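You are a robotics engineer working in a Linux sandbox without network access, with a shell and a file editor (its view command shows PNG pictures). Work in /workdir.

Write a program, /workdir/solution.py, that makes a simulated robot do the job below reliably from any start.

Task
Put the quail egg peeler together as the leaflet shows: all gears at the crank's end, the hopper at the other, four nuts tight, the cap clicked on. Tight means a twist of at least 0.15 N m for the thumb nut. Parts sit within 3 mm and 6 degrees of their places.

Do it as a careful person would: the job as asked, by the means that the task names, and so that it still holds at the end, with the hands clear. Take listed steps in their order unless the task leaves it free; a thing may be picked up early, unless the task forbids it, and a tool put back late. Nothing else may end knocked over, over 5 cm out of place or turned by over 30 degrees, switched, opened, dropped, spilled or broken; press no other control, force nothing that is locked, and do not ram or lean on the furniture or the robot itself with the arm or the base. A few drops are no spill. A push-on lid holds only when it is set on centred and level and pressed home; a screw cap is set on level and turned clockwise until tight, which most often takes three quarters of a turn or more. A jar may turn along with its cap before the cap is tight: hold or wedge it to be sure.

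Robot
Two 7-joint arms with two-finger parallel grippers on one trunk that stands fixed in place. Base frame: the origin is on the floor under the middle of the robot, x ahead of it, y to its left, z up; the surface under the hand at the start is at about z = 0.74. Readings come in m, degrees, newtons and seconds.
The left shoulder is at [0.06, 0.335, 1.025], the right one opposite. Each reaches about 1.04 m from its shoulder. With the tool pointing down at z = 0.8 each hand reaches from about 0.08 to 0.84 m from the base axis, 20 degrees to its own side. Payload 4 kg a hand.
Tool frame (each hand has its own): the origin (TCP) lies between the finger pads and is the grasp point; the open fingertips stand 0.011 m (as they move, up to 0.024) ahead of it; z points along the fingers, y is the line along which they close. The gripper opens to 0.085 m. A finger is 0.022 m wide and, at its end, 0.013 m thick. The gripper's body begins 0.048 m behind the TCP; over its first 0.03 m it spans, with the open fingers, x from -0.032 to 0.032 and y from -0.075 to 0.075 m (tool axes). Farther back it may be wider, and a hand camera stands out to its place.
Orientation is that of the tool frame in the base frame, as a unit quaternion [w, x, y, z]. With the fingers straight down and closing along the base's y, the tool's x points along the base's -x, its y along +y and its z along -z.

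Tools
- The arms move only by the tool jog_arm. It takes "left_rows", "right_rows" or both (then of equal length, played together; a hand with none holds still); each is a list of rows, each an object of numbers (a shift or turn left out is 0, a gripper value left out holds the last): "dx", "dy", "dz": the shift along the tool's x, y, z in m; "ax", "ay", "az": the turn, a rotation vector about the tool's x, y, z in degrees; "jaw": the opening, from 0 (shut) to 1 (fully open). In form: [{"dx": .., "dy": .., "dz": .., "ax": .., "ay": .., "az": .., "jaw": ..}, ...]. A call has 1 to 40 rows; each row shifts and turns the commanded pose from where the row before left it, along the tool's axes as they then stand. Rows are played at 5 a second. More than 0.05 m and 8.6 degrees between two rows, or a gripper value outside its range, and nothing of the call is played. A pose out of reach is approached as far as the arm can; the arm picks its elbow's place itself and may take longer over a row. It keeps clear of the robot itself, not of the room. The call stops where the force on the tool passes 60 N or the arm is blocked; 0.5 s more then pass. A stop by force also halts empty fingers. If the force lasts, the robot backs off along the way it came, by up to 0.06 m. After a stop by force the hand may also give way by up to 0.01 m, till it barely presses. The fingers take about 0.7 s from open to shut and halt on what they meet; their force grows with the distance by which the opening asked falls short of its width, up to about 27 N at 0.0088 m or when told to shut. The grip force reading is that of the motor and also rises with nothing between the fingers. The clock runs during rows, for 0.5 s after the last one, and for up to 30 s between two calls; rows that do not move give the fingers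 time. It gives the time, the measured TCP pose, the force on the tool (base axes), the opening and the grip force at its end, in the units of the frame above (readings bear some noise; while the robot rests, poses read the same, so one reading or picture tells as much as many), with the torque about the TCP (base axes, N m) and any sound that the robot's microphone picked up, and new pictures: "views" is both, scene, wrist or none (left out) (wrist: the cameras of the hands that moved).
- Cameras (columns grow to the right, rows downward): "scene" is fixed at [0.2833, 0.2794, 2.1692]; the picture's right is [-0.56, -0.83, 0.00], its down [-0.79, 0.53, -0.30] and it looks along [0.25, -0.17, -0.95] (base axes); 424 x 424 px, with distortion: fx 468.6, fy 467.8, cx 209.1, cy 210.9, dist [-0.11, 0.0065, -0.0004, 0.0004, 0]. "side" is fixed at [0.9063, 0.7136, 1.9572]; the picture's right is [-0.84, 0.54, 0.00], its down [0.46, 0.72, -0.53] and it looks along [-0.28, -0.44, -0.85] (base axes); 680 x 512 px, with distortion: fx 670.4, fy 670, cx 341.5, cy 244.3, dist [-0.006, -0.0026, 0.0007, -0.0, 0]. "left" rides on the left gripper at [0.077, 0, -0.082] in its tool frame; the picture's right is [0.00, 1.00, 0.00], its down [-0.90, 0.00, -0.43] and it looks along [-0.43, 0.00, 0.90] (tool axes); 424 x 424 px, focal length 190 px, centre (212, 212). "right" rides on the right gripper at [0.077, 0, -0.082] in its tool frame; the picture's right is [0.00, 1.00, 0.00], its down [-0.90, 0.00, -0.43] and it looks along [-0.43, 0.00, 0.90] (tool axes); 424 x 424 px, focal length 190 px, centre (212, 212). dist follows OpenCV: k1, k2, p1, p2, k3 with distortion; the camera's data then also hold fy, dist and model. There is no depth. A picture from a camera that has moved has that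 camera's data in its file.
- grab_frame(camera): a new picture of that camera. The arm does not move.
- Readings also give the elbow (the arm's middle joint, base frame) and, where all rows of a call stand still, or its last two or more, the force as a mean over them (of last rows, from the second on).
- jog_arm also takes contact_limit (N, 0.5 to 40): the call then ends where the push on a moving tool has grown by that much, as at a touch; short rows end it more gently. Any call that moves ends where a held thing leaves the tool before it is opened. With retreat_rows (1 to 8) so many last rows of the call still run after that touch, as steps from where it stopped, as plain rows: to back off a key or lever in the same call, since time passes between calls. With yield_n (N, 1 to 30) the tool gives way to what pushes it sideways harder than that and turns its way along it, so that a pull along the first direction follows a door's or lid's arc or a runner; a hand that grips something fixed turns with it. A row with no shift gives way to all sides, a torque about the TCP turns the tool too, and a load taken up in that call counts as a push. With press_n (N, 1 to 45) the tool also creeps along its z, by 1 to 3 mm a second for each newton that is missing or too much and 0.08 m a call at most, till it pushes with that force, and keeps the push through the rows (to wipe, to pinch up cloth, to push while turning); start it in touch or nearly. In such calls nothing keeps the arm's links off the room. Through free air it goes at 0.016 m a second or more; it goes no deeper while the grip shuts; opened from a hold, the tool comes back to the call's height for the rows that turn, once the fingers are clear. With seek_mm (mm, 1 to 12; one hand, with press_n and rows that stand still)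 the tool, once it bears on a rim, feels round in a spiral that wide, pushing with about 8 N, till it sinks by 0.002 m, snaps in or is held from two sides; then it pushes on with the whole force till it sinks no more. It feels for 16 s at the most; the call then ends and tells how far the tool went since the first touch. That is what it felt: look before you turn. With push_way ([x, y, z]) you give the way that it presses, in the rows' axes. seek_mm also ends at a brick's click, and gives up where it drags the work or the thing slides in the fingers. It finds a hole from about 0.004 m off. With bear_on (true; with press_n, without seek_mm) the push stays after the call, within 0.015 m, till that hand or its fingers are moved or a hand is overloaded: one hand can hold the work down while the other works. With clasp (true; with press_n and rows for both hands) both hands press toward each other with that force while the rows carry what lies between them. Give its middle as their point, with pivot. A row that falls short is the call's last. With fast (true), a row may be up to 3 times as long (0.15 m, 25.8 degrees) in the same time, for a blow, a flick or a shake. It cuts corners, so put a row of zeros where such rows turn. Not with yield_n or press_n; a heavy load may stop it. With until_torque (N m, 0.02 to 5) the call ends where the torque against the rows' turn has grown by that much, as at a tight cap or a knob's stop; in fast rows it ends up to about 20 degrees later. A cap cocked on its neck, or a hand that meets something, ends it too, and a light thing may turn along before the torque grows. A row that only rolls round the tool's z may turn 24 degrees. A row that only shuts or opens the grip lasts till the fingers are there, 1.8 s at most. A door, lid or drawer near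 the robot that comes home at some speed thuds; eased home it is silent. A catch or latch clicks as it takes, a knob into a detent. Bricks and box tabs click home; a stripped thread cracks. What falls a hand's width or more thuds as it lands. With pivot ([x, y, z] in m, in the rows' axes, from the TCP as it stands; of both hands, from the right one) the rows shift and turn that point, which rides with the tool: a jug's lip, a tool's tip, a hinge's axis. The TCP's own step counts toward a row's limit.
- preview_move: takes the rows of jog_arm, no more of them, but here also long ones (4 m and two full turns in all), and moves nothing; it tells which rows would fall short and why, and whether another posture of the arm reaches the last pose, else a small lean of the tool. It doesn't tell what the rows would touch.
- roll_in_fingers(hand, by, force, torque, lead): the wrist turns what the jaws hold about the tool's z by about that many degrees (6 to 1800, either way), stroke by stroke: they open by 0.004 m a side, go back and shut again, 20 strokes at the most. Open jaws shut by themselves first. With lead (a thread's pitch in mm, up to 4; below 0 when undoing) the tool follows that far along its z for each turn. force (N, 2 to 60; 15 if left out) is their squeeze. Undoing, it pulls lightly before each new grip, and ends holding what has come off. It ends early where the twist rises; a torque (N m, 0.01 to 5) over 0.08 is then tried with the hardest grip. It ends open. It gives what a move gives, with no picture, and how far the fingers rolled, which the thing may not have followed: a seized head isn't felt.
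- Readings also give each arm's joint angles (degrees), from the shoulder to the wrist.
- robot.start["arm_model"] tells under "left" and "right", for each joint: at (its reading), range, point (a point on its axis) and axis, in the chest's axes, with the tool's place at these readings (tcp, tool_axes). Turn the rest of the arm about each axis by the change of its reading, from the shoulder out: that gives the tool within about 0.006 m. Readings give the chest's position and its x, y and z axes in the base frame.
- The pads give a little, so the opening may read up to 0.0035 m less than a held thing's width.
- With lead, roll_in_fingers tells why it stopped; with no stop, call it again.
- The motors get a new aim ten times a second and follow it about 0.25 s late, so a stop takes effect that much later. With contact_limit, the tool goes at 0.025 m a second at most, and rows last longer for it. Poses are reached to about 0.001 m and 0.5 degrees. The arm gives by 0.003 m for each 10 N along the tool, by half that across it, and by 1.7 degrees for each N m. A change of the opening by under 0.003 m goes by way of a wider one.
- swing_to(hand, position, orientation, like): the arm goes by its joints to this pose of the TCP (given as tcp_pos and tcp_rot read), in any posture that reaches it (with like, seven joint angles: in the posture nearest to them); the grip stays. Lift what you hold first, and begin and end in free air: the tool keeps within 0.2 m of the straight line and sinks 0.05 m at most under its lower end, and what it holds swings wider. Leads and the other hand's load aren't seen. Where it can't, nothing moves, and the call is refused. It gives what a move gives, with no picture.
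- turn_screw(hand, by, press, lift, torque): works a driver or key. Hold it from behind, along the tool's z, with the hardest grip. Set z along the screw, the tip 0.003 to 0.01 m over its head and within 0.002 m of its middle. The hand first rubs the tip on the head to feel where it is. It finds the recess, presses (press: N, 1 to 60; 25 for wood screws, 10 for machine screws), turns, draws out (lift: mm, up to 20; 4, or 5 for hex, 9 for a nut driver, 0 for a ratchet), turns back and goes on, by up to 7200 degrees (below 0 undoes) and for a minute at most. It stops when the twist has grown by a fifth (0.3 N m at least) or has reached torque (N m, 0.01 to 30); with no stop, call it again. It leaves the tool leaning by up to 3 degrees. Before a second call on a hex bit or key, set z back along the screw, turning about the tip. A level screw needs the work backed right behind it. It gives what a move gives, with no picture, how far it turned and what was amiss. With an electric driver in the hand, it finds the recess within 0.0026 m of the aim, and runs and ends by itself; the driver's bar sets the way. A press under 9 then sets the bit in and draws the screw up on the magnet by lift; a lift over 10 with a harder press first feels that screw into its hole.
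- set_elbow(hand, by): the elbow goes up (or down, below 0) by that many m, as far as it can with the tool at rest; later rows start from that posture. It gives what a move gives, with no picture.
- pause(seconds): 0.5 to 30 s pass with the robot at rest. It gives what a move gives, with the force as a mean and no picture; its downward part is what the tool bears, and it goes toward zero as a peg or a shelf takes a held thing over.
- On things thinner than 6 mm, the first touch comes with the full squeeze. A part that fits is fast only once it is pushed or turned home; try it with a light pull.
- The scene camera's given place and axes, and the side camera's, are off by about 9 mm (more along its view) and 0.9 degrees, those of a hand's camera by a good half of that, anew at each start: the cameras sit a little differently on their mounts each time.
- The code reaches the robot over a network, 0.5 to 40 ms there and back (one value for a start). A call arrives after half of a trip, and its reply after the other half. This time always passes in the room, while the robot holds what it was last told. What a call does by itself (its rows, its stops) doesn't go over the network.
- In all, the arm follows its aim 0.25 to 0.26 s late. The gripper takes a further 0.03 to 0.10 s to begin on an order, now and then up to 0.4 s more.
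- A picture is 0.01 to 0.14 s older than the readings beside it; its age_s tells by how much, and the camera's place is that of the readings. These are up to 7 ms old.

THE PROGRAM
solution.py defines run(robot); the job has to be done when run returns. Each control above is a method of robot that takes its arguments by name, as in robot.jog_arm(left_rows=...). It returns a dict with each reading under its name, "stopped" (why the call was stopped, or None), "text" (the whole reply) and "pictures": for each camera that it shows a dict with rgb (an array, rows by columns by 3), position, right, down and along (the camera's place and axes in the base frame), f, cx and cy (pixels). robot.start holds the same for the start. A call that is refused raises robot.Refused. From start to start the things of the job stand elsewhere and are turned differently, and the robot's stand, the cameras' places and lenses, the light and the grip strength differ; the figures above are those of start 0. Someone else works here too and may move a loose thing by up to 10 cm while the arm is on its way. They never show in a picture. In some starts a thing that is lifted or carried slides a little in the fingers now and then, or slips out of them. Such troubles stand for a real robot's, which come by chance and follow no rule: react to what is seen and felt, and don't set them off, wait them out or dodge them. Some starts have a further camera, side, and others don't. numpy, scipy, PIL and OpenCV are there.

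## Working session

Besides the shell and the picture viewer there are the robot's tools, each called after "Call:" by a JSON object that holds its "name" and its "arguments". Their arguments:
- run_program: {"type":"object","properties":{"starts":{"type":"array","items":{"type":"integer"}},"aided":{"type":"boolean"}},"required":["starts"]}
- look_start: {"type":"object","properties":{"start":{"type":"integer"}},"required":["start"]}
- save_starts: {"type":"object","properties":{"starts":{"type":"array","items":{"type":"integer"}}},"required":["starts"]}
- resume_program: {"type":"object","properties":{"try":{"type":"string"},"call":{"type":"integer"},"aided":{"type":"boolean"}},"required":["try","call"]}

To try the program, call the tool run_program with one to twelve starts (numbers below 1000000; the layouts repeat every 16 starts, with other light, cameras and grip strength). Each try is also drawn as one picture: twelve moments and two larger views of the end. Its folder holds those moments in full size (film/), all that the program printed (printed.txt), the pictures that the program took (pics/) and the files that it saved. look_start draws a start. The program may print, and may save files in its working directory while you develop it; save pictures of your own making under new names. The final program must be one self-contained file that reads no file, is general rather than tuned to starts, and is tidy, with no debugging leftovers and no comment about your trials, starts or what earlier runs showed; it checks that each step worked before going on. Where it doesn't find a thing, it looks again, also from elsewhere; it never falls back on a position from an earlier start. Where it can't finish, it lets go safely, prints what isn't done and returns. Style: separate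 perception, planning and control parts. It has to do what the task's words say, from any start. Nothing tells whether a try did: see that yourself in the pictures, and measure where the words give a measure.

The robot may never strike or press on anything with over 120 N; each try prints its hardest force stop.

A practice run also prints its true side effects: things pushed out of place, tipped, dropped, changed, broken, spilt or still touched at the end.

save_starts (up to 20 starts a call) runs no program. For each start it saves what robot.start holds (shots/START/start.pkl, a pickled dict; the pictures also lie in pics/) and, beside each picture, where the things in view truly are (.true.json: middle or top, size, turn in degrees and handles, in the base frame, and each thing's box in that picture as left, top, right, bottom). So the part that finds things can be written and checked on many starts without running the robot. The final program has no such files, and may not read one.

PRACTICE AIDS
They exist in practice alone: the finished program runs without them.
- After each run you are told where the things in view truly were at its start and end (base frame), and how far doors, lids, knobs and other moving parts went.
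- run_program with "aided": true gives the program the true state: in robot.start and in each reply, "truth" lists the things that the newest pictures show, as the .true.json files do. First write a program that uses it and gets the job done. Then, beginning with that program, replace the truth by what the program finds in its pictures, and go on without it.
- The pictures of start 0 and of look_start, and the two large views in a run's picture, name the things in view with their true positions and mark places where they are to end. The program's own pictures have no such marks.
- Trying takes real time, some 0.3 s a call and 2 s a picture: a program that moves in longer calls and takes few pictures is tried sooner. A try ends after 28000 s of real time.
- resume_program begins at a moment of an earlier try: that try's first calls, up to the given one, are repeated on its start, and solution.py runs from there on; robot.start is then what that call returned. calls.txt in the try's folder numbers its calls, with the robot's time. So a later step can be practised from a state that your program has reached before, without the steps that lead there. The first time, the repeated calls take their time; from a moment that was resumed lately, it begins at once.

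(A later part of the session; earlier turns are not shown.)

```bash
cd /workdir && cat dev/x1.py dev/x2.py dev/x3.py dev/x4.py dev/x5.py; for r in 008 009 010 011 012; do echo == $r; head -c 3500 runs/${r}_start0/printed.txt; done
```

```text
def run(robot):
    b = XB(robot); h = 'left'; H = HOUS[h]
    print({k: v for k, v in robot.start.items() if k not in ('pictures', 'text')})
    g = H @ grip(0, -56.5, 52, 180)
    b.go(h, g.shifted(Z * .06), jaw=.035); b.st(h, 'over', H)
    b.move(h, g, contact_limit=5); b.st(h, 'down', H)
    b.jaw(h, 0); b.st(h, 'shut', H)
    b.call('pause', seconds=1); b.st(h, 'rest', H)
    b.by(h, (-20, 0, 0), step=.005); b.st(h, 'drag', H)
    b.call('pause', seconds=1); b.st(h, 'rest', H)
    b.by(h, (-50, 0, 0), step=.02); b.st(h, 'drag', H)
    b.by(h, (0, 0, 6), step=.002); b.st(h, 'lift', H)
    b.call('pause', seconds=1); b.st(h, 'rest', H)
    b.snap(h)
    t = b.tool(h); c = (t @ g.inv() @ H).pos
    b.move(h, t.turned(turn(Z, -60), c)); b.st(h, 'turned', H)
    b.by(h, (0, 0, -12), contact_limit=8); b.st(h, 'set', H)
    b.jog(h, [STILL] * 3); b.st(h, 'still', H)
    b.jog(h, [STILL] * 3); b.st(h, 'still', H)
    b.jaw(h, .035); b.st(h, 'open', H)
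    b.by(h, (0, 0, 150)); b.snap(h); b.truth('housing')

def run(robot):
    b = XB(robot); h = 'left'; H0 = HOUS[h]
    g = grip(45, -56.5, 52, 180)
    b.go(h, (H0 @ g).shifted(Z * .06), jaw=.035); b.move(h, H0 @ g, contact_limit=5); b.jaw(h, 0)
    H1 = at(560, 40, 740, -112.47)
    b.move(h, H1 @ g, step=.01); b.st(h, 'dragged', H1); b.jaw(h, .035); b.by(h, (0, 0, 100))
    HL = Body('housing', H1)
    V = [look(b, h, H1([0, 0, .04]), .26, y, p) for y, p in ((90, 0), (0, 0))]
    fit(V, [HL], [(10, 10, .01, .01, .01, 8)], reaches=(12, 8, 5, 3, 2)); print(show(HL.pose), support(V, HL)); assert support(V, HL)[0] > .7
    K = Body('basket', at(582, 377, 748, -90))
    pick(b, h, K, grip(0, 0, 32, 180), .035)
    place(b, h, K, HL, at(0, 0, 12, 0), .045, .03)
    park(b, h)
    h = 'right'; HR = Body('housing', HL.pose); K.parent = HR
    P = [Body('plate', at(778.9, -189, 748, -88.9)), Body('plate', at(781.2, -313, 748, -88.9))]
    pick(b, h, P[1], grip(-27, 0, 62, 0), .035, P, hover=.03, lift=.08)
    place(b, h, P[1], HR, at(85, 0, 12, 90), .05, .025, [K])
    pick(b, h, P[0], grip(27, 0, 62, 0, 0), .035, P, hover=.03, lift=.08)
    place(b, h, P[0], HR, at(-85, 0, 12, 90), .05, .025, [K])
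    done = [K, *P]
    for kind, p, t in (('roller', at(632.4, -253.7, 766.2, -88.9), at(0, 27, 60.5)), ('roller', at(678.4, -252.9, 766.2, -88.9), at(0, -27, 60.5)), ('worm', at(724.4, -252, 766.2, -88.9), at(0, 0, 68.5))):
        R = Body(kind, p)
        pick(b, h, R, grip(0, 0, 13, 0), .036, lift=.06)
        place(b, h, R, HR, t, .03, .03, done); done.append(R)
    for p, t, off in ((at(543, -256, 756, -88.9), at(85, 0, 78, 90), -27), (at(587, -255, 756, -88.9), at(-85, 0, 78, 90), 0)):
        R = Body('bar', p)
        pick(b, h, R, grip(off, 0, 21, 0), .034, lift=.06)
        place(b, h, R, HR, t, .03, .028, done); done.append(R)
    print('HL', show(HL.pose), 'HR', show(HR.pose))

def run(robot):
    b = XB(robot); h = 'right'; HR, done = stage(6)
    b.jaw(h, .027); b.by(h, (0, 0, 70)); b.snap(h, 'worm_after'); b.truth('worm')
    for p, t, off in ((at(543, -256, 756, -88.9), at(85, 0, 76, 90), -27), (at(587, -255, 756, -88.9), at(-85, 0, 76, 90), 27)):
        R = Body('bar', p)
        pick(b, h, R, grip(off, 0, 23, 0), .034, lift=.06)
        place(b, h, R, HR, t, .028, .028, done[:6], top=.92)
    N = Body('nut', at(454.5, -90, 740))
    pick(b, h, N, grip(0, 0, 28, -90), .04, round_=True)
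    place(b, h, N, HR, at(85, 68, 98), .008, .03, done, release=False, over=.008, force=4)
    b.snap(h, 'nut_on')
    for i in range(4):
        t0 = time.time()
        r = b.call('roll_in_fingers', hand=h, by=1800, force=15, torque=.2, lead=1.0); b.st(h, 'rolled', HR.pose); print(time.time() - t0, b.last[h + '_joint angles'], {k: v for k, v in r.items() if not k.startswith(('left', 'right', 'chest', 'text', 'truth', 'pic'))})
        b.snap(h, 'nut_on'); print([t for t in b.last['truth'] if 'nut' in t['name'] and t['centre'][2] > .8])

def run(robot):
    b = XB(robot); h = 'right'; HR, done = stage(8)
    N = Body('nut', at(474.7, -245.3, 748))
    pick(b, h, N, grip(0, 0, 27, -45), .04, round_=True)
    place(b, h, N, HR, at(-85, -68, 98, 90), .008, .03, done, release=False, over=.008, force=4, top=.92)
    b.snap(h, 'nut_on')
    for i in range(4):
        t0 = time.time()
        r = b.call('roll_in_fingers', hand=h, by=1800, force=15, torque=.2, lead=1.0); b.st(h, 'rolled', HR.pose); print(time.time() - t0, b.last[h + '_joint angles'])
        b.snap(h, 'nut_on'); print([t for t in b.last['truth'] if 'nut' in t['name'] and t['centre'][2] > .8])
        if r['stopped']: break

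def run(robot):
    b = XB(robot); h = 'right'; HR, done = stage(8)
    stud = at(-85, -68); z = 90
    b.jog(h, spin(120)); b.st(h, 'first', HR.pose); z -= 1 / 3
    for i in range(3):
        stroke(b, h, HR, stud, z - .4, 300, .004); z -= 300 / 360
    nutz(b, h, HR, stud, z)
    for i in range(2):
        stroke(b, h, HR, stud, z - .4, 300, .004, fast=True); z -= 300 / 360
    b.jaw(h, .033); nutz(b, h, HR, stud, z); b.by(h, (0, 0, 50))
    for p, stud, n in ((at(495.6, -286.9, 748), at(85, 68), 6), (at(451, -402, 740), at(85, -68), 12)):
        N = Body('nut', p)
        pick(b, h, N, grip(0, 0, 27, -90), .04, round_=True)
        place(b, h, N, HR, stud @ at(0, 0, 98, 111.7 + 90 * (stud.pos[1] > 0)), .008, .03, done, release=False, over=.011, force=4, top=.93)
        z = 90; b.jog(h, spin(45))
        for i in range(n):
            r = stroke(b, h, HR, stud, max(z - .4, 84), 280, .004, until_torque=.12); z -= 280 / 360
            if r['stopped']: break
        nutz(b, h, HR, stud, z)
        if n > 6:
            for i in range(2):
                b.jog(h, [dict(jaw=0.)] + spin(40, 3), until_torque=.22); b.st(h, 'tight', HR.pose); b.call('pause', seconds=1); b.st(h, 'rest', HR.pose)
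                b.jog(h, [dict(jaw=.033 / .085)] + spin(-30)); nutz(b, h, HR, stud, z)
        b.jaw(h, .033); b.by(h, (0, 0, 50))
    stud = at(85, 68); b.go(h, HR.pose @ stud @ grip(0, 0, 112, 70), top=.9)
    for i in range(2):
        b.jog(h, [dict(jaw=0.)] + spin(60, 3), until_torque=.22); b.st(h, 'tight', HR.pose); b.call('pause', seconds=1); b.st(h, 'rest', HR.pose)
        b.jog(h, [dict(jaw=.033 / .085)] + spin(-30)); nutz(b, h, HR, stud, 85)
    b.by(h, (0, 0, 50)); park(b, h)
== 008
   MISS 5.0 0.8 [25.2, 47.4, -17.4, 87.0, 17.7, 47.9, 62.6]
[4] dragged t=11.1 left [41.09, -53.56, 53.1] yaw -179.29 tilt [0.38, 0.16] F=[8.0, 1.8, 0.3] T=[-0.08, -0.36, 0.22] w=0.009
   MISS 5.2 1.3 [23.8, 39.9, -20.7, 81.0, 14.7, 62.0, 65.6]
[562.49, 43.3, 740.0] yaw -111.62 tilt [0.0, -0.0] (np.float64(0.8773222926684622), np.float64(1121.6))
 seen basket [581.83, 377.05, 747.8] yaw -89.83 tilt [0.0, -0.01] [  0.86 127.8 ]
[15] shut t=28.6 left [0.14, -0.23, 32.2] yaw 180.00 tilt [-0.01, -0.0] F=[0.2, -1.4, 0.5] T=[0.01, 0.04, 0.05] w=0.01
 in hand [0.34, -1.03, -0.06] yaw -0.07 tilt [-0.09, 0.04] [  0.91 131.8 ] housing [562.31, 42.95, 740.01] yaw -111.62 tilt [-0.0, 0.0] [  0.9 218.2]
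   err [ 0.07 -0.72  0.37] [-0.31  0.08  0.05]
[20] down t=37.6 left [-0.02, 0.73, 41.99] yaw -179.98 tilt [0.1, -0.06] F=[-0.9, 0.0, 0.9] T=[0.1, 0.08, 0.03] w=0.01
  part at [0.36, -0.24, 9.93] yaw -0.05 tilt [0.01, -0.02]
  ends at [-0.35, -0.75, 9.26] yaw 0.12 tilt [-0.18, 0.43] [  0.89 122.  ]
   TRUTH [0.563, 0.042, 0.767] -112.0 0 [0.75, 0.784]
 seen plate [781.09, -313.14, 748.11] yaw -88.88 tilt [0.0, -0.0] [  0.87 131.  ]
[29] shut t=51.8 right [-25.76, -0.78, 61.59] yaw 0.18 tilt [0.08, 0.08] F=[0.1, -0.4, 0.0] T=[0.01, 0.01, 0.0] w=0.0121
 in hand [-0.67, 0.15, 0.68] yaw -0.17 tilt [0.03, 0.05] [ 0.9 92.8] housing [564.03, 42.05, 740.25] yaw -111.74 tilt [0.01, 0.0] [  0.89 426.  ]
   err [-0.53  0.66  0.14] [ 0.    0.16 -0.13]
[34] down t=61.6 right [84.96, -26.12, 71.36] yaw 90.29 tilt [0.01, -0.01] F=[0.8, -0.8, 1.7] T=[-0.03, 0.03, 0.02] w=0.0121
  part at [84.69, 0.22, 10.04] yaw 90.13 tilt [-0.04, 0.02]
  ends at [84.9, -0.82, 10.86] yaw 90.16 tilt [-0.11, -0.28] [  0.88 113.2 ]
   TRUTH [0.532, -0.036, 0.783] -21.0 0 [0.75, 0.816]
 seen plate [778.47, -189.07, 748.14] yaw -88.93 tilt [-0.0, -0.0] [ 0.91 93.2 ]
[42] shut t=71.7 right [26.52, -0.67, 61.06] yaw 0.06 tilt [-0.16, -0.16] F=[-0.2, 1.3, 0.4] T=[-0.01, -0.04, 0.03] w=0.0121
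 in hand [0.47, 0.17, 1.62] yaw -0.19 tilt [-0.02, 0.57] [ 0.9 73.8] housing [563.72, 42.29, 739.69] yaw -111.82 tilt [0.01, 0.02] [  0.81 294.6 ]
   err [-0.49 -0.07 -0.96] [ 0.03 -0.04 -0.07]
   STOPPED stopped in row 6 (right hand): the force on the tool changed
[47] down t=81.9 right [-84.75, 26.23, 71.41] yaw 90.26 tilt [0.47, 0.08] F=[-0.6, 0.8, 0.2] T=[0.03, 0.12, 0.01] w=0.0121
  part at [-84.89, 0.2, 10.81] yaw 90.07 tilt [-0.09, 0.06]
  ends at [-84.95, -0.01, 10.95] yaw 90.06 tilt [-0.06, -0.12] [ 0.9 98.2]
   TRUTH [0.595, 0.121, 0.783] -22.0 0 [0.75, 0.816]
   TRUTH [0.532, -0.036, 0.783] -21.0 0 [0.75, 0.816]
 seen roller [632.56, -254.41, 765.99] yaw -88.86 tilt [0.01, 0.0] [  0.83 152.  ]
[55] shut t=92.0 right [-0.12, -0.36, 12.51] yaw -0.01 tilt [-0.16, -0.0] F=[-0.3, 0.3, 0.3] T=[-0.07, 0.02, 0.0] w=0.0197
 in hand [-0.87, 0.47, 0.16] yaw -0.09 tilt [-0.0, -0.15] [  0.88 128.  ] housing [563.73, 42.51, 739.86] yaw -111.71 tilt [0.03, 0.02] [  0.88 240.8 ]
   err [ 0.43 -0.24 -0.81] [ 0.16 -0.04  0.14]
[60] down t=100.6 right [0.52, 27.27, 70.85] yaw -0.05 tilt [-0.16, 0.11] F=[-0.1, -0.7, 2.0] T=[-0.11, 0.05, -0.01] w=0.0197
  part at [-0.38, 27.71, 58.01] yaw -0.14 tilt [-0.16, -0.04]
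  ends at [-1.49, 27.67, 58.01] yaw -0.15 tilt [-0.16, -0.6] [  0.89 118.2 ]
   TRUTH [0.588, 0.029, 0.798] -112.0 11 [0.782, 0.813]
 seen roller [678.28, -252.96, 765.98] yaw -88.89 tilt [0.01, 0.0] [  0.85 152.  ]
[68] shut t=110.3 right [1.35, 0.79, 12.72] yaw 0.02 tilt [0.0, 0.16] F=[0.2, 0.3, 0.3] == 009
   TRUTH {'name': 'feed worm', 'centre': [0.562, 0.039, 0.806], 'size': [0.198, 0.026, 0.026], 'yaw': -112.0, 'tilt': 11, 'foot_top_z': [0.79, 0.821]}
 seen bar [543.27, -256.02, 755.94] yaw -88.92 tilt [0.0, 0.0] [ 0.94 69.2 ]
[8] shut t=146.7 right [-26.94, -0.36, 23.66] yaw -0.43 tilt [0.0, 0.32] F=[-0.2, -0.1, -0.5] T=[0.02, -0.03, -0.01] w=0.018
 in hand [0.44, 0.24, 0.06] yaw 0.15 tilt [-0.01, -0.24] [ 0.89 61.2 ] housing [563.78, 42.3, 740.23] yaw -111.71 tilt [0.01, 0.0] [  0.85 326.  ]
   err [-0.53  0.35 -0.03] [-0.05  0.    0.29]
   STOPPED stopped in row 4 (right hand): the force on the tool changed
[13] down t=155.4 right [85.6, -27.69, 101.88] yaw 90.15 tilt [-0.24, 0.06] F=[-0.4, 0.0, 0.1] T=[-0.03, 0.01, -0.03] w=0.018
  part at [85.26, -0.35, 78.82] yaw 90.30 tilt [-0.0, 0.05]
  ends at [84.7, -0.22, 78.74] yaw 90.04 tilt [-0.18, 0.01] [ 0.94 64.8 ]
   TRUTH [0.532, -0.037, 0.821] -22.0 11 [0.816, 0.827]
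 seen bar [587.12, -255.14, 755.99] yaw -88.90 tilt [-0.0, -0.0] [ 0.96 67.6 ]
[21] shut t=165.2 right [27.27, -0.04, 23.91] yaw 0.36 tilt [0.41, 0.08] F=[-0.7, -0.8, 0.1] T=[0.0, 0.02, 0.02] w=0.0179
 in hand [0.37, 0.37, -0.41] yaw 0.03 tilt [-0.01, -0.06] [ 0.94 54.6 ] housing [564.09, 42.53, 740.05] yaw -111.77 tilt [0.01, 0.01] [  0.84 208.8 ]
   err [-0.36  0.58  0.14] [ 0.04  0.04 -0.12]
   MISS 3.4 0.1 [32.9, 74.9, -42.3, 18.6, 40.5, 91.2, 113.0]
[26] down t=173.8 right [-85.19, 27.02, 99.74] yaw 90.10 tilt [-0.1, -0.03] F=[-1.0, -0.6, 3.9] T=[-0.05, 0.0, 0.03] w=0.0179
  part at [-85.51, 0.35, 76.38] yaw 90.12 tilt [-0.04, -0.04]
  ends at [-85.67, 0.39, 76.1] yaw 90.16 tilt [-0.26, -0.03] [ 0.94 63.  ]
   TRUTH [0.532, -0.037, 0.821] -22.0 11 [0.816, 0.827]
   TRUTH [0.595, 0.122, 0.82] -22.0 0 [0.816, 0.824]
 seen nut [454.82, -90.14, 740.03] yaw -0.00 tilt [-0.0, -0.0] [ 0.93 39.6 ]
   STOPPED stopped in row 1 (right hand): the force on the tool changed
[34] shut t=183.2 right [0.38, -0.36, 42.77] yaw -90.16 tilt [0.0, 0.0] F=[-1.1, -0.2, 0.6] T=[-0.01, 0.0, -0.01] w=0.0
 in hand [-0.02, 0.39, -0.07] yaw -0.00 tilt [-0.01, -0.0] [0.44 6.6 ] housing [563.8, 42.51, 740.25] yaw -111.76 tilt [0.02, 0.01] [  0.84 367.  ]
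   err [-0.01 -0.59 -0.22] [-0.17 -0.2  -0.19]
   STOPPED stopped in row 2 (right hand): the force on the tool changed
[39] down t=192.2 right [84.73, 67.39, 121.59] yaw -90.26 tilt [0.46, 0.07] F=[0.3, -0.2, 1.6] T=[0.01, 0.01, -0.02] w=0.0
  part at [84.67, 68.01, 93.53] yaw -0.26 tilt [0.46, 0.07]
   STOPPED the jaws are shut, and hold nothing
   TEXT fingers rolled: 0.0 | strokes: 0 | stopped: the jaws are shut, and hold nothing
[41] rolled t=194.2 right [84.69, 67.49, 121.59] yaw -90.26 tilt [0.44, 0.18] F=[0.4, 0.7, -0.1] T=[-0.01, -0.02, -0.02] w=0.0
5.132706880569458 [22.5, 48.5, -8.6, 67.2, 7.4, 64.5, -53.3] {'stopped': 'the jaws are shut, and hold nothing', 'time_s': 194.2, 'fingers rolled': 0.0, 'strokes': 0}
[]
   STOPPED the jaws are shut, and hold nothing
   TEXT fingers rolled: 0.0 | strokes: 0 | stopped: the jaws are shut, and hold nothing
[43] rolled t=196.3 right [84.69, 67.49, 121.59] yaw -90.26 tilt [0.44, 0.18] F=[-0.6, 0.3, 0.2] T=[0.01, 0.02, -0.01] w=0.0
4.219310283660889 [22.5, 48.5, -8.6, 67.2, 7.4, 64.5, -53.3] {'stopped': 'the jaws are shut, and hold nothing', 'time_s': 196.3, 'fingers rolled': 0.0, 'strokes': 0}
[]
   STOPPED the jaws are shut, and hold nothing
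   TEXT fingers rolled: 0.0 | strokes: 0 | stopped: the jaws are shut, and hold nothing
[45] rolled t=198.3 == 010
 seen nut [474.99, -245.33, 748.0] yaw -0.00 tilt [-0.0, -0.0] [ 0.88 40.6 ]
[5] shut t=183.9 right [0.11, 0.23, 28.1] yaw -45.13 tilt [-0.26, -0.02] F=[-0.1, -0.5, 0.8] T=[0.04, 0.01, -0.04] w=0.0237
 in hand [0.08, 0.17, -0.33] yaw 0.00 tilt [0.08, 0.08] [ 0.84 30.2 ] housing [563.78, 42.35, 739.94] yaw -111.70 tilt [-0.0, 0.0] [  0.84 253.2 ]
   err [-0.49  0.15  0.17] [0.   0.12 0.05]
[10] down t=191.8 right [-84.69, -68.33, 118.06] yaw 44.95 tilt [-0.02, -0.11] F=[-2.3, -0.7, -0.2] T=[-0.03, 0.03, 0.02] w=0.0231
  part at [-84.8, -68.26, 90.73] yaw 89.95 tilt [-0.11, -0.03]
   TEXT fingers rolled: 950.0 | strokes: 6
[12] rolled t=253.7 right [-84.11, -68.43, 115.76] yaw 174.72 tilt [-0.12, 0.23] F=[-0.8, 0.3, -0.6] T=[0.01, 0.04, 0.0] w=0.0353
95.59930849075317 [51.4, 60.0, 19.5, 44.3, -17.5, 77.6, -154.6]
[{'name': 'thumb nut', 'centre': [0.531, 0.146, 0.834], 'size': [0.024, 0.023, 0.014], 'yaw': -45.0, 'tilt': 0, 'foot_top_z': [0.827, 0.841]}]
   TEXT fingers rolled: 900.0 | strokes: 6
[14] rolled t=323.9 right [-84.87, -68.41, 113.66] yaw 174.12 tilt [-0.16, -0.02] F=[0.2, -0.2, -0.4] T=[0.01, 0.01, 0.0] w=0.0353
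120.09246778488159 [52.5, 60.6, 23.1, 43.9, -20.5, 78.3, -154.1]
[{'name': 'thumb nut', 'centre': [0.531, 0.146, 0.832], 'size': [0.024, 0.023, 0.014], 'yaw': 135.0, 'tilt': 0, 'foot_top_z': [0.825, 0.839]}]
   TEXT fingers rolled: 910.0 | strokes: 6
[16] rolled t=394.6 right [-85.02, -68.57, 112.36] yaw 164.16 tilt [0.55, 0.43] F=[-0.5, 0.0, -0.1] T=[-0.01, 0.03, -0.02] w=0.0353
111.6372618675232 [53.8, 60.4, 25.7, 45.2, -22.5, 77.3, -163.1]
[{'name': 'thumb nut', 'centre': [0.532, 0.146, 0.829], 'size': [0.024, 0.023, 0.014], 'yaw': -55.0, 'tilt': 0, 'foot_top_z': [0.822, 0.836]}]
   STOPPED the twist at the wrist rose to the torque asked for
   TEXT fingers rolled: 284.0 | strokes: 4 | stopped: the twist at the wrist rose to the torque asked for
[18] rolled t=432.1 right [-84.76, -68.68, 111.86] yaw -76.33 tilt [0.18, 0.18] F=[1.2, 0.6, 0.2] T=[-0.04, 0.04, -0.02] w=0.0353
70.68286037445068 [46.2, 59.7, 3.0, 44.1, -2.6, 76.0, -52.1]
[{'name': 'thumb nut', 'centre': [0.532, 0.146, 0.829], 'size': [0.024, 0.023, 0.014], 'yaw': 30.0, 'tilt': 0, 'foot_top_z': [0.822, 0.836]}]
== 011
[1] first t=194.0 right [-84.57, -68.46, 117.5] yaw -75.39 tilt [0.0, 0.0] F=[-2.5, -2.8, -1.8] T=[0.12, 0.08, -0.02] w=0.023
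[2] stroke -186 20.8s g=9.2 [61.7, 66.6, 57.9, 44.0, -51.2, 87.0, -146.1] t=204.9 right [-85.94, -68.25, 115.6] yaw 171.05 tilt [-0.09, 0.07] F=[0.5, 0.1, -0.6] T=[0.0, -0.05, -0.02] w=0.023
[3] stroke -296 18.6s g=9.0 [63.8, 69.5, 69.1, 44.5, -61.1, 90.8, -147.2] t=216.4 right [-85.67, -68.14, 116.6] yaw 167.41 tilt [-0.09, 0.07] F=[0.5, 0.7, 0.7] T=[0.08, 0.0, 0.0] w=0.023
[4] stroke -297 18.2s g=9.4 [64.5, 70.8, 72.9, 44.7, -64.3, 92.3, -149.8] t=228.1 right [-84.5, -68.64, 114.7] yaw 164.08 tilt [0.09, -0.24] F=[-1.7, 1.7, -0.2] T=[0.08, 0.05, 0.04] w=0.023
  nut [-84.99, -67.96, 87.93] yaw 0.00 tilt [-0.0, 0.0] [ 0.91 27.8 ] [('clamp bar', [0.816, 0.827], -22.0, 11), ('clamp bar', [0.816, 0.824], -22.0, 0), ('thumb nut', [0.827, 0.841], -91.0, 0)]
[6] stroke -300 16.3s g=8.3 [63.8, 69.2, 67.7, 45.0, -59.8, 89.9, -150.8] t=239.4 right [-85.15, -68.36, 113.9] yaw 163.82 tilt [0.16, 0.01] F=[-4.8, -0.6, 0.2] T=[-0.02, 0.08, 0.02] w=0.023
[7] stroke -301 20.4s g=8.3 [63.6, 69.2, 67.3, 44.8, -59.8, 90.0, -150.0] t=251.1 right [-85.05, -68.33, 112.8] yaw 164.70 tilt [-0.09, 0.08] F=[-3.1, -0.9, -0.7] T=[-0.03, 0.03, 0.0] w=0.023
  nut [-84.95, -67.95, 85.93] yaw 0.00 tilt [0.0, 0.0] [ 0.9 40.6] [('clamp bar', [0.816, 0.827], -22.0, 10), ('clamp bar', [0.816, 0.824], -22.0, 0), ('thumb nut', [0.826, 0.84], 53.0, 0)]
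 seen nut [495.88, -286.9, 747.99] yaw 0.00 tilt [-0.0, 0.0] [ 0.93 40.6 ]
[15] shut t=264.9 right [-0.38, 0.0, 27.61] yaw -90.16 tilt [0.32, -0.16] F=[-0.2, 1.2, 0.6] T=[0.01, 0.02, 0.03] w=0.0228
 in hand [0.18, -1.04, -0.08] yaw 0.00 tilt [0.11, 0.01] [ 0.91 28.8 ] housing [564.18, 42.69, 739.83] yaw -111.70 tilt [0.01, 0.0] [  0.87 339.  ]
   err [-0.07  0.24 -0.11] [ 0.13 -0.12 -0.01]
   STOPPED stopped in row 2 (right hand): the force on the tool changed
[20] down t=273.4 right [85.78, 66.99, 117.88] yaw 111.71 tilt [0.26, -0.03] F=[0.4, 0.4, 1.0] T=[0.03, 0.0, 0.02] w=0.0228
  part at [85.24, 68.01, 90.81] yaw -158.30 tilt [0.16, -0.08]
[22] stroke -25 19.3s g=9.8 [56.2, 66.9, 77.3, 68.8, -63.8, 87.3, -110.6] t=281.4 right [85.07, 67.68, 114.58] yaw 171.71 tilt [0.11, -0.24] F=[-1.9, -0.2, -0.6] T=[-0.01, 0.01, 0.04] w=0.0235
[23] stroke -261 19.4s g=8.9 [54.6, 62.6, 68.6, 68.8, -56.5, 82.1, -132.7] t=291.1 right [84.9, 67.83, 116.38] yaw 152.41 tilt [0.17, -0.02] F=[-5.5, -1.8, -0.2] T=[-0.02, 0.02, -0.03] w=0.0227
[24] stroke -283 18.7s g=9.9 [54.0, 61.6, 66.4, 69.0, -54.9, 80.8, -130.5] t=301.7 right [85.52, 67.64, 115.08] yaw 155.03 tilt [0.01, 0.15] F=[-4.9, -2.1, -0.4] T=[-0.06, 0.1, -0.02] w=0.0227
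[25] stroke -280 17.2s g=10.0 [51.9, 59.0, 59.3, 68.3, -49.0, 77.7, -132.9] t=312.5 right [85.2, 67.62, 114.48] yaw 155.75 tilt [-0.16, -0.17] F=[-3.6, -2.0, -0.1] T=[-0.02, 0.09, 0.01] w=0.0227
[26] stroke -283 18.8s g=9.3 [51.7, 58.6, 58.5, 68.8, -48.6, 76.8, -129.7] t=323.5 right [84.78, 67.88, 113.78] yaw 158.99 tilt [-0.08, 0.23] F=[-5.6, -1.7, -0.5] T=[0.0, 0.12, 0.02] w=0.0227
[27] stroke -280 21.9s g=8.9 [52.7, 60.1, 61.8, 68.7, -51.1, 78.5, -128.8] t=334.8 right [85.39, 67.7, 112.08] yaw 158.73 tilt [-0.08, -0.09] F=[-4.6, -2.2, -0.5] T=[0.01, 0.12, 0.04] w=0.0227
  nut [85.07, 68.11, 85.43] yaw 0.00 tilt [0.0, 0.0] [ 0.92 27.8 ] [('clamp bar', [0.815, 0.829], -22.0, 6), ('clamp bar', [0.816, 0.824], -22.0, 0), ('thumb nut', [0.825, 0.839], 48.0, 0)]
   MISS 2.5 0.0 [51.9, 56.7, 62.7, 6== 012
  nut [84.76, 68.07, 85.85] yaw -0.00 tilt [0.0, -0.0] [ 0.91 40.2 ] [('clamp bar', [0.816, 0.825], -22.0, 0), ('clamp bar', [0.816, 0.824], -22.0, 0), ('thumb nut', [0.826, 0.84], 53.0, 0), ('thumb nut', [0.825, 0.839], -68.0, 0)]
   STOPPED stopped in row 23 (right hand): the torque grew by the amount asked; the commanded pose is now the measured one
[3] snug t=484.4 right [85.11, 67.92, 111.7] yaw -129.46 tilt [0.11, -0.02] F=[0.5, 1.4, -0.3] T=[-0.03, 0.03, -0.04] w=0.0227
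  nut [84.79, 68.16, 84.52] yaw -0.00 tilt [-0.0, -0.0] [ 0.86 26.8 ] [('clamp bar', [0.816, 0.824], -22.0, 0), ('clamp bar', [0.816, 0.824], -22.0, 0), ('thumb nut', [0.826, 0.84], 53.0, 0), ('thumb nut', [0.824, 0.838], 83.0, 0)]
   curve [0.07, 0.04, 0.05, 0.03, 0.1, 0.05, 0.05, 0.04, 0.05, 0.08]
  nut [84.9, 68.22, 84.94] yaw -0.00 tilt [-0.0, 0.0] [ 0.93 26.8 ] [('clamp bar', [0.816, 0.824], -22.0, 0), ('clamp bar', [0.816, 0.824], -22.0, 0), ('thumb nut', [0.826, 0.84], 53.0, 0), ('thumb nut', [0.824, 0.838], 54.0, 0)]
  nut [85.05, -67.99, 84.77] yaw 0.00 tilt [-0.0, 0.0] [ 0.89 40.2 ] [('clamp bar', [0.816, 0.824], -22.0, 0), ('clamp bar', [0.816, 0.824], -22.0, 0), ('thumb nut', [0.826, 0.84], 53.0, 0), ('thumb nut', [0.824, 0.838], 54.0, 0)]
   STOPPED stopped in row 3 (right hand): the torque grew by the amount asked; the commanded pose is now the measured one
[20] snug t=506.7 right [85.49, -68.42, 111.4] yaw 79.67 tilt [-0.16, 0.44] F=[0.2, 0.2, -0.4] T=[0.06, -0.1, -0.02] w=0.0236
  nut [84.99, -68.01, 84.46] yaw -0.00 tilt [-0.0, 0.0] [ 0.9 29.8] [('clamp bar', [0.816, 0.824], -22.0, 0), ('clamp bar', [0.816, 0.824], -22.0, 0), ('thumb nut', [0.826, 0.84], 53.0, 0), ('thumb nut', [0.824, 0.838], 54.0, 0)]
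   curve [0.22, 0.16, 0.16, 0.11, 0.09, 0.07, -0.08, -0.03, 0.19, 0.35]
  nut [85.0, -68.0, 84.31] yaw 0.00 tilt [0.0, 0.0] [ 0.89 28.2 ] [('clamp bar', [0.816, 0.824], -22.0, 0), ('clamp bar', [0.816, 0.824], -22.0, 0), ('thumb nut', [0.826, 0.84], 53.0, 0), ('thumb nut', [0.824, 0.838], 54.0, 0)]
   MISS 2.6 0.4 [-64.4, 44.9, -98.6, 99.7, 44.4, 89.0, 51.9]
 seen hood [723.99, 377.27, 748.03] yaw -89.96 tilt [-0.0, 0.0] [  0.92 164.6 ]
[40] shut t=537.9 left [-40.33, -0.77, 76.08] yaw 90.19 tilt [0.12, -0.34] F=[1.0, 0.2, 2.2] T=[-0.1, 0.06, 0.12] w=0.046
   MISS 340.3 46.8 [14.1, 72.6, 104.2, 41.7, -88.8, 111.9, -175.2]
 in hand [-1.31, 0.79, -0.61] yaw -0.04 tilt [0.03, 0.17] [  0.81 145.6 ] housing [561.42, 45.84, 739.98] yaw -112.72 tilt [-0.0, -0.0] [ 0.88 26.  ]
   err [-0.64  0.22 -0.53] [-0.04  0.06 -0.2 ]
[46] down t=549.2 left [-39.31, -2.06, 120.82] yaw 89.88 tilt [-0.23, -0.04] F=[-1.0, -0.1, -2.1] T=[0.02, 0.04, 0.03] w=0.046
  part at [-0.56, -1.65, 44.24] yaw -0.16 tilt [-0.2, 0.13]
  ends at [-0.41, -5.55, 38.71] yaw -0.85 tilt [-3.63, 0.86] [  0.75 168.  ]
   TRUTH [0.557, 0.046, 0.814] -114.0 8 [0.772, 0.856]
 seen hopper [739.22, 246.54, 748.05] yaw -0.00 tilt [0.0, 0.0] [ 0.93 62.  ]
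[55] shut t=567.0 left [0.38, -0.04, 55.15] yaw 0.00 tilt [0.11, -0.0] F=[0.2, 0.1, 0.0] T=[0.01, 0.02, 0.03] w=0.0578
 in hand [-0.42, 0.44, -0.68] yaw -0.00 tilt [-0.03, -0.0] [ 0.82 77.  ] housing [562.17, 43.71, 740.05] yaw -111.43 tilt [-0.0, -0.01] [  0.77 211.8 ]
   err [-0.03  0.56  0.53] [-0.09  0.11 -0.26]
[60] down t=574.5 left [-39.73, 0.8, 151.95] yaw 120.15 tilt [-0.32, 0.1] F=[-0.3, -0.4, -0.3] T=[0.0, 0.0, 0.05] w=0.0578
  part at [-39.99, -0.09, 97.27] yaw 120.15 tilt [-0.3, 0.08]
  ends at [-40.0, -0.85, 93.9] yaw 120.15 tilt [-0.
```

View /workdir/start0/pics/000_side.png

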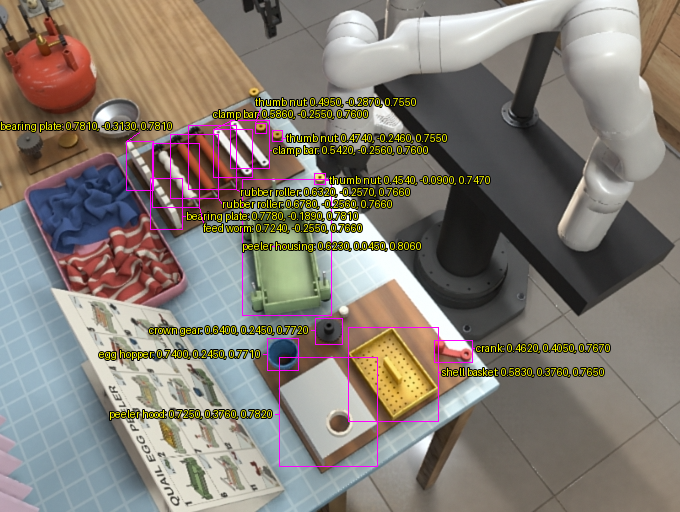

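```bash
cd /workdir && tail -c +3400 runs/011_start0/printed.txt | cut -c1-260 | tail -n 22; echo; tail -c +3400 runs/012_start0/printed.txt | cut -c1-200
```

```text
[44] stroke -280 20.4s g=9.3 [72.2, 53.6, 65.7, 88.8, -50.8, 71.5, -132.3] t=384.1 right [85.46, -68.49, 115.38] yaw 157.72 tilt [-0.07, 0.07] F=[-3.6, -2.4, 0.3] T=[-0.09, 0.1, 0.01] w=0.0229
[45] stroke -282 22.8s g=9.3 [74.2, 57.9, 72.8, 88.6, -56.2, 76.4, -126.6] t=394.2 right [84.67, -68.38, 114.18] yaw 159.97 tilt [-0.15, -0.18] F=[-3.0, -1.4, 0.2] T=[0.03, 0.09, -0.01] w=0.0229
[46] stroke -277 18.9s g=8.2 [72.3, 53.6, 65.6, 89.2, -50.9, 71.0, -133.2] t=403.9 right [85.82, -68.57, 113.68] yaw 156.59 tilt [0.09, 0.07] F=[-3.6, -2.5, 0.3] T=[0.04, 0.07, 0.07] w=0.0229
[47] stroke -283 24.7s g=9.6 [72.7, 55.1, 67.6, 88.6, -52.6, 72.8, -128.9] t=414.0 right [84.42, -68.05, 112.08] yaw 159.97 tilt [-0.15, -0.18] F=[-4.2, -1.6, 0.3] T=[-0.01, 0.11, 0.03] w=0.0229
[48] stroke -279 23.6s g=8.9 [74.1, 57.7, 72.3, 88.9, -56.2, 75.9, -127.5] t=424.2 right [85.26, -68.25, 112.48] yaw 158.99 tilt [-0.15, -0.01] F=[-4.9, -1.2, -0.1] T=[0.0, 0.14, 0.04] w=0.0229
   STOPPED stopped in row 27 (right hand): the torque grew by the amount asked; the commanded pose is now the measured one
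[49] stroke -278 23.1s g=9.0 [59.5, 43.2, 37.2, 88.6, -29.4, 58.2, -103.8] t=434.2 right [85.19, -68.61, 110.68] yaw -158.02 tilt [-0.09, 0.03] F=[-0.7, 1.5, 1.3] T=[-0.01, 0.0, 0.08] w=0.0233
  nut [85.04, -68.11, 84.43] yaw -0.00 tilt [0.0, 0.0] [ 0.79 28.8 ] [('clamp bar', [0.816, 0.825], -22.0, 1), ('clamp bar', [0.816, 0.824], -22.0, 0), ('thumb nut', [0.825, 0.839], 48.0, 0), ('thumb nut', [0.824, 0.838], -157.0, 0)]
   STOPPED stopped in row 6 (right hand): the torque grew by the amount asked; the commanded pose is now the measured one
[51] tight t=436.5 right [85.28, -68.57, 110.78] yaw -168.41 tilt [0.01, -0.01] F=[0.4, 1.2, 0.4] T=[0.0, -0.02, 0.06] w=0.0233
[52] rest t=438.0 right [85.28, -68.57, 110.78] yaw -168.32 tilt [0.01, -0.01] F=[0.4, 0.3, 0.2] T=[-0.09, -0.13, 0.12] w=0.0233
  nut [85.07, -68.06, 84.02] yaw -0.00 tilt [0.0, 0.0] [ 0.9 40.6] [('clamp bar', [0.816, 0.825], -22.0, 1), ('clamp bar', [0.816, 0.824], -22.0, 0), ('thumb nut', [0.825, 0.839], 48.0, 0), ('thumb nut', [0.824, 0.838], -167.0, 0)]
   STOPPED stopped in row 3 (right hand): the torque grew by the amount asked; the commanded pose is now the measured one
[55] tight t=440.7 right [85.17, -68.83, 111.28] yaw -139.79 tilt [0.12, -0.04] F=[-0.4, 0.1, 0.5] T=[-0.01, 0.02, 0.09] w=0.0239
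[56] rest t=442.2 right [85.17, -68.83, 111.28] yaw -139.79 tilt [0.12, -0.04] F=[-0.8, -1.2, 1.0] T=[0.04, 0.08, 0.01] w=0.0239
  nut [84.84, -67.91, 84.08] yaw 0.00 tilt [0.0, -0.0] [ 0.92 40.6 ] [('clamp bar', [0.816, 0.825], -22.0, 1), ('clamp bar', [0.816, 0.824], -22.0, 0), ('thumb nut', [0.825, 0.839], 48.0, 0), ('thumb nut', [0.824, 0.838], -167.0, 0)]
[62] tight t=456.6 right [85.41, 67.53, 111.51] yaw 10.37 tilt [0.17, 0.03] F=[-2.1, -3.2, -0.2] T=[-0.05, -0.04, 0.03] w=0.024
[63] rest t=458.1 right [85.38, 67.62, 111.51] yaw 10.37 tilt [0.17, 0.03] F=[-3.1, -2.4, 0.3] T=[-0.05, -0.01, 0.02] w=0.024
  nut [84.96, 67.95, 84.56] yaw -0.00 tilt [-0.0, 0.0] [ 0.92 40.2 ] [('clamp bar', [0.816, 0.825], -22.0, 0), ('clamp bar', [0.816, 0.824], -22.0, 0), ('thumb nut', [0.826, 0.84], 53.0, 0), ('thumb nut', [0.825, 0.839], -12.0, 0)]
[66] tight t=464.6 right [85.49, 67.34, 110.71] yaw -19.67 tilt [-0.31, -0.02] F=[-3.4, -1.1, 0.9] T=[-0.06, 0.01, 0.03] w=0.0235
[67] rest t=466.1 right [85.49, 67.34, 110.71] yaw -19.67 tilt [-0.23, -0.1] F=[-3.4, -1.6, 1.6] T=[-0.06, -0.01, 0.03] w=0.0235
  nut [85.0, 68.02, 84.79] yaw 0.00 tilt [0.0, 0.0] [ 0.91 40.6 ] [('clamp bar', [0.816, 0.825], -22.0, 0), ('clamp bar', [0.816, 0.824], -22.0, 0), ('thumb nut', [0.825, 0.839], -71.0, 0), ('thumb nut', [0.824, 0.838], -167.0, 0)]

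39.99, -0.09, 97.27] yaw 120.15 tilt [-0.3, 0.08]
  ends at [-40.0, -0.85, 93.9] yaw 120.15 tilt [-0.65, 0.06] [ 0.69 53.  ]
   TRUTH [0.578, 0.081, 0.855] -82.0 8 [0.826, 0.884]
   MISS 2.6 0.2 [3.5, 47.7, -9.0, 71.0, 7.4, 62.0, 166.9]
 seen gear [639.13, 246.46, 747.93] yaw -0.00 tilt [-0.0, 0.0] [ 0.69 81.2 ]
[68] shut t=583.5 left [0.67, 0.04, 56.97] yaw -0.11 tilt [-0.23, -0.0] F=[1.0, -1.1, 1.7] T=[-0.04, 0.01, 0.01] w=0.0202
 in hand [0.98, 0.44, -0.62] yaw -0.00 tilt [-0.05, -0.16] [ 0.8 47.8] housing [562.83, 43.11, 739.98] yaw -111.65 tilt [0.01, -0.01] [  0.84 264.2 ]
   err [ 0.13 -0.48  0.07] [-0.3  -0.24 -0.05]
   MISS 3.3 0.3 [42.4, 49.9, 2.8, 64.4, -2.8, 65.6, 72.3]
[73] down t=593.9 left [124.67, 0.85, 116.85] yaw 179.95 tilt [0.15, -0.4] F=[-0.5, 0.0, 3.2] T=[0.04, 0.05, -0.01] w=0.0202
  part at [124.08, 0.57, 60.22] yaw 179.96 tilt [0.2, -0.24]
   MISS 2.6 0.0 [42.1, 46.3, 2.3, 58.7, -2.2, 74.7, 71.7]
  ends at [123.33, 0.25, 59.61] yaw 179.96 tilt [0.48, -0.04] [ 0.78 74.2 ]
   TRUTH [0.518, -0.073, 0.824] -21.0 0 [0.8, 0.848]
   MISS 3.1 0.2 [1.4, 30.3, 21.1, 115.3, -17.6, 37.3, 75.7]
 seen crank [443.29, 423.48, 748.01] yaw -45.09 tilt [-0.0, -0.0] [ 0.92 88.4 ]
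[81] shut t=604.5 left [0.49, 0.24, 27.19] yaw -179.94 tilt [0.19, -0.17] F=[-1.0, 0.0, 0.6] T=[-0.01, 0.01, 0.03] w=0.0206
 in hand [0.14, -0.78, 0.28] yaw -0.41 tilt [0.03, 0.2] [ 0.85 67.4 ] housing [562.78, 43.48, 739.95] yaw -111.71 tilt [0.01, -0.01] [  0.84 167.2 ]
   err [ 0.05 -0.1  -0.16] [ 0.22 -0.06  0.15]
   MISS 3.3 0.3 [41.8, 49.0, 1.7, 62.6, -1.5, 68.5, 70.9]
[86] down t=613.4 left [123.77, 1.53, 134.98] yaw -179.32 tilt [-0.07, -0.11] F=[0.5, -0.4, 3.5] T=[0.01, -0.02, 0.01] w=0.0206
  part at [123.97, 0.72, 108.26] yaw 0.26 tilt [-0.04, 0.09]
  ends at [125.09, 0.27, 109.9] yaw -0.23 tilt [0.19, 1.38] [ 0.85 87.4 ]
   MISS 3.0 0.3 [3.6, 45.5, -13.7, 82.8, 12.0, 53.2, 159.5]
 seen cap [589.07, 221.52, 748.01] yaw 0.00 tilt [-0.0, -0.0] [ 0.93 37.4 ]
[94] shut t=623.5 left [-0.77, -0.12, 26.09] yaw -0.00 tilt [0.23, -0.11] F=[-0.2, -0.2, 0.2] T=[-0.01, 0.01, 0.04] w=0.0177
 in hand [2.23, 0.1, 0.5] yaw 0.00 tilt [-0.0, -0.0] [ 0.73 21.6 ] housing [562.47, 43.5, 739.88] yaw -111.58 tilt [0.02, -0.01] [  0.85 202.6 ]
   err [0.09 0.39 0.63] [-0.32 -0.34 -0.23]
   STOPPED stopped in row 2 (left hand): the force on the tool changed 
[99] down t=631.6 left [125.9, 1.04, 149.97] yaw -179.77 tilt [-0.04, -0.27] F=[0.7, -0.6, 0.8] T=[0.06, 0.02, 0.01] w=0.0177
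  part at [123.79, 0.92, 123.46] yaw -179.77 tilt [-0.04, -0.27]
[100] press t=632.7 left [125.88, 0.82, 149.87] yaw -179.77 tilt [0.18, -0.15] F=[0.8, -0.1, 3.2] T=[0.01, -0.01, -0.03] w=0.0177
[101] press t=633.8 left [126.03, 0.99, 149.87] yaw -179.77 tilt [0.12, -0.24] F=[-0.8, 0.3, 4.6] T=[0.04, 0.03, -0.03] w=0.0177
[102] press t=634.9 left [125.97, 0.86, 149.77] yaw -179.77 tilt [0.31, -0.37] F=[0.0, -0.4, 6.9] T=[0.0, 0.01, 0.03] w=0.0177
[103] press t=636.0 left [126.06, 0.89, 149.67] yaw -179.77 tilt [0.31, -0.37] F=[0.8, 0.2, 7.8] T=[0.06, 0.01, 0.02] w=0.0177
   TEXT heard: snap
[104] press t=637.1 left [126.21, 1.06, 149.07] yaw -179.77 tilt [0.28, -0.21] F=[-0.6, 1.5, 10.6] T=[0.06, -0.01, 0.0] w=0.0177
[105] press t=638.2 left [126.21, 1.06, 148.97] yaw -179.86 tilt [0.44, -0.18] F=[-0.8, 0.8, 11.3] T=[0.09, 0.0, -0.02] w=0.0177
[106] press t=639.3 left [126.21, 1.06, 148.97] yaw -179.86 tilt [0.44, -0.18] F=[-0.9, 2.1, 13.8] T=[0.07, 0.02, -0.02] w=0.0177
   MISS 9.8 0.5 [41.1, 45.8, -0.3, 55.2, 0.1, 79.1, 70.0]
  ends at [124.21, 0.49, 122.33] yaw -179.86 tilt [0.54, -0.13] [ 0.93 28.4 ]
```

```bash
cd /workdir && export OMP_NUM_THREADS=1; (python dev/t15.py 0 2 4 6 8 10 12 14 > /tmp/a.txt 2>&1 &  python dev/t15.py 1 3 5 7 9 11 13 15 > /tmp/b.txt 2>&1; wait); cat /tmp/a.txt /tmp/b.txt
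```

```text
0: burden 27.1 -> 8.4 by [-44. -36.] ('left', np.float64(3.0), [-50.0, 56.0, 52.0]) 11s; basket:l1/0 plate:r7/0/sk3 plate:r8/10/sk3 roller:r2/0 roller:r2/0 worm:r1/0 bar:r3/0 bar:r4/10 nut:r1/0 nut:l0/0 nut:l1/10 nut:r1/0 hood:l2/0 hopper:l1/0 gear:l0/0 crank:l2/0 cap:l1/0
2: burden 50.6 -> 28.6 by [-32. -24.] ('right', np.float64(1.9), [-108.0, -25.0, 50.0]) 11s; basket:l1/0 plate:l17/32/sk6 plate:r6/10/sk3 roller:l4/10 roller:r5/10 worm:r5/0 bar:l3/0 bar:r2/0 nut:l1/0 nut:l1/0 nut:r1/0 nut:r1/0 hood:l3/0 hopper:l1/0 gear:l1/0 crank:l2/0 cap:l1/0
4: burden 123.0 -> 12.1 by [-92.  -0.] ('left', np.float64(1.2), [0.0, -56.0, 52.0]) 11s; basket:l1/0 plate:r6/0/sk3 plate:r7/10/sk3 roller:r2/0 roller:r1/0 worm:r1/0 bar:r3/0 bar:r3/0 nut:l1/10 nut:l0/0 nut:r4/10 nut:r4/0 hood:l2/0 hopper:l1/0 gear:l1/10 crank:l2/10 cap:l4/20
6: burden 10.2 -> 4.1 by [  4. -72.] ('right', np.float64(1.4), [2.0, 56.0, 54.0]) 9s; basket:l1/0 plate:r4/0 plate:r4/10 roller:r2/0 roller:r2/0 worm:r2/0 bar:r3/0 bar:l3/0 nut:r1/0 nut:l1/0 nut:l1/0 nut:l3/10 hood:l2/0 hopper:l1/0 gear:l1/0 crank:l4/10 cap:l1/0
8: burden 41.5 -> 20.1 by [-32. -12.] ('right', np.float64(0.6), [50.0, 56.0, 52.0]) 11s; basket:l2/0 plate:r6/10/sk3 plate:r8/10/sk3 roller:r2/0 roller:r6/10 worm:r3/10 bar:r3/0 bar:l3/0 nut:l1/0 nut:l1/0 nut:l1/0 nut:l2/10 hood:l3/0 hopper:l1/0 gear:l0/0 crank:NONE relay=False(3s) cap:l1/0
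10: burden 0.0 10s; basket:l1/0 plate:r4/0 plate:r3/0 roller:r2/0 roller:r2/0 worm:r2/0 bar:r3/0 bar:r3/0 nut:l2/10 nut:l2/10 nut:r3/10 nut:l3/10 hood:l2/0 hopper:l0/0 gear:l0/0 crank:l2/10 cap:r2/0
12: burden 0.3 11s; basket:l1/0 plate:r4/0 plate:r4/10 roller:r2/0 roller:r2/0 worm:r1/0 bar:r3/0 bar:r3/0 nut:l1/0 nut:l0/0 nut:r1/0 nut:r1/0 hood:l2/0 hopper:l0/0 gear:l0/0 crank:l2/0 cap:l1/0
14: burden 30.0 11s; basket:l1/0 plate:r6/10/sk3 plate:l19/32/sk6 roller:r2/0 roller:r3/10 worm:r2/10 bar:r3/0 bar:l3/0 nut:r0/0 nut:l1/0 nut:l1/0 nut:l3/10 hood:l2/0 hopper:l1/0 gear:l0/0 crank:l1/0 cap:l2/10
1: burden 3.6 -> 0.0 by [-32. -12.] ('left', np.float64(1.3), [-25.0, 56.0, 52.0]) 11s; basket:l1/0 plate:r4/0 plate:r4/0 roller:r2/0 roller:r2/0 worm:r2/0 bar:r3/0 bar:r3/0 nut:l1/0 nut:l1/10 nut:r2/10 nut:r3/0 hood:l3/0 hopper:l0/0 gear:l0/0 crank:l3/10 cap:l1/0
3: burden 10.6 -> 1.7 by [-44. -12.] ('left', np.float64(0.9), [25.0, -56.0, 52.0]) 12s; basket:l1/0 plate:r4/0 plate:r4/10 roller:r2/0 roller:r2/0 worm:r1/0 bar:r3/0 bar:l3/0 nut:l0/0 nut:l0/0 nut:l0/0 nut:r1/0 hood:l3/0 hopper:l0/0 gear:l0/0 crank:l2/10 cap:l1/0
5: burden 80.1 -> 7.3 by [-92. -36.] ('left', np.float64(1.1), [25.0, -56.0, 52.0]) 10s; basket:l1/0 plate:r6/0/sk3 plate:r7/10/sk3 roller:r2/0 roller:r2/0 worm:r1/0 bar:r3/0 bar:r3/0 nut:l1/0 nut:r1/0 nut:l0/0 nut:r3/0 hood:l2/0 hopper:l0/0 gear:l0/0 crank:l3/0 cap:l1/0
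7: burden 53.4 -> 5.1 by [-56.  12.] ('right', np.float64(1.2), [0.0, -56.0, 52.0]) 12s; basket:l1/0 plate:r6/0/sk3 plate:r5/10/sk3 roller:r1/0 roller:r1/0 worm:r1/0 bar:r3/0 bar:r3/0 nut:r1/0 nut:l1/0 nut:l4/10 nut:r3/10 hood:l2/0 hopper:l1/10 gear:r2/10 crank:r3/0 cap:l4/20
9: burden 0.0 10s; basket:l1/0 plate:r4/0 plate:r3/0 roller:r2/0 roller:r2/0 worm:r1/0 bar:r3/0 bar:r2/0 nut:l1/0 nut:r2/10 nut:r2/10 nut:l4/10 hood:l2/0 hopper:l0/0 gear:l0/0 crank:l2/0 cap:l2/10
11: burden 23.1 11s; basket:l1/0 plate:r6/10/sk3 plate:r8/10/sk3 roller:r2/0 roller:r5/10 worm:r3/10 bar:r3/0 bar:l3/0 nut:r0/0 nut:l3/10 nut:l3/10 nut:l6/10 hood:l3/0 hopper:l1/0 gear:l1/0 crank:l2/0 cap:l1/0
13: burden 105.2 11s; basket:l1/0 plate:r22/32/sk6 plate:r15/0/sk9 roller:r4/10 roller:r4/0 worm:r6/0 bar:l6/20 bar:r2/0 nut:l1/10 nut:r3/10 nut:l1/0 nut:r2/0 hood:l3/10 hopper:l4/20 gear:l4/10 crank:NONE relay=False(4s) cap:l4/10
15: burden 4.7 -> 0.1 by [-32.  12.] ('right', np.float64(3.9), [-108.0, 25.0, 50.0]) 9s; basket:l1/0 plate:r4/0 plate:r4/0 roller:r2/0 roller:r2/0 worm:r1/0 bar:r3/0 bar:r2/0 nut:l0/0 nut:l1/0 nut:r1/0 nut:l4/10 hood:l2/0 hopper:l0/0 gear:l1/0 crank:l3/0 cap:l1/0
```

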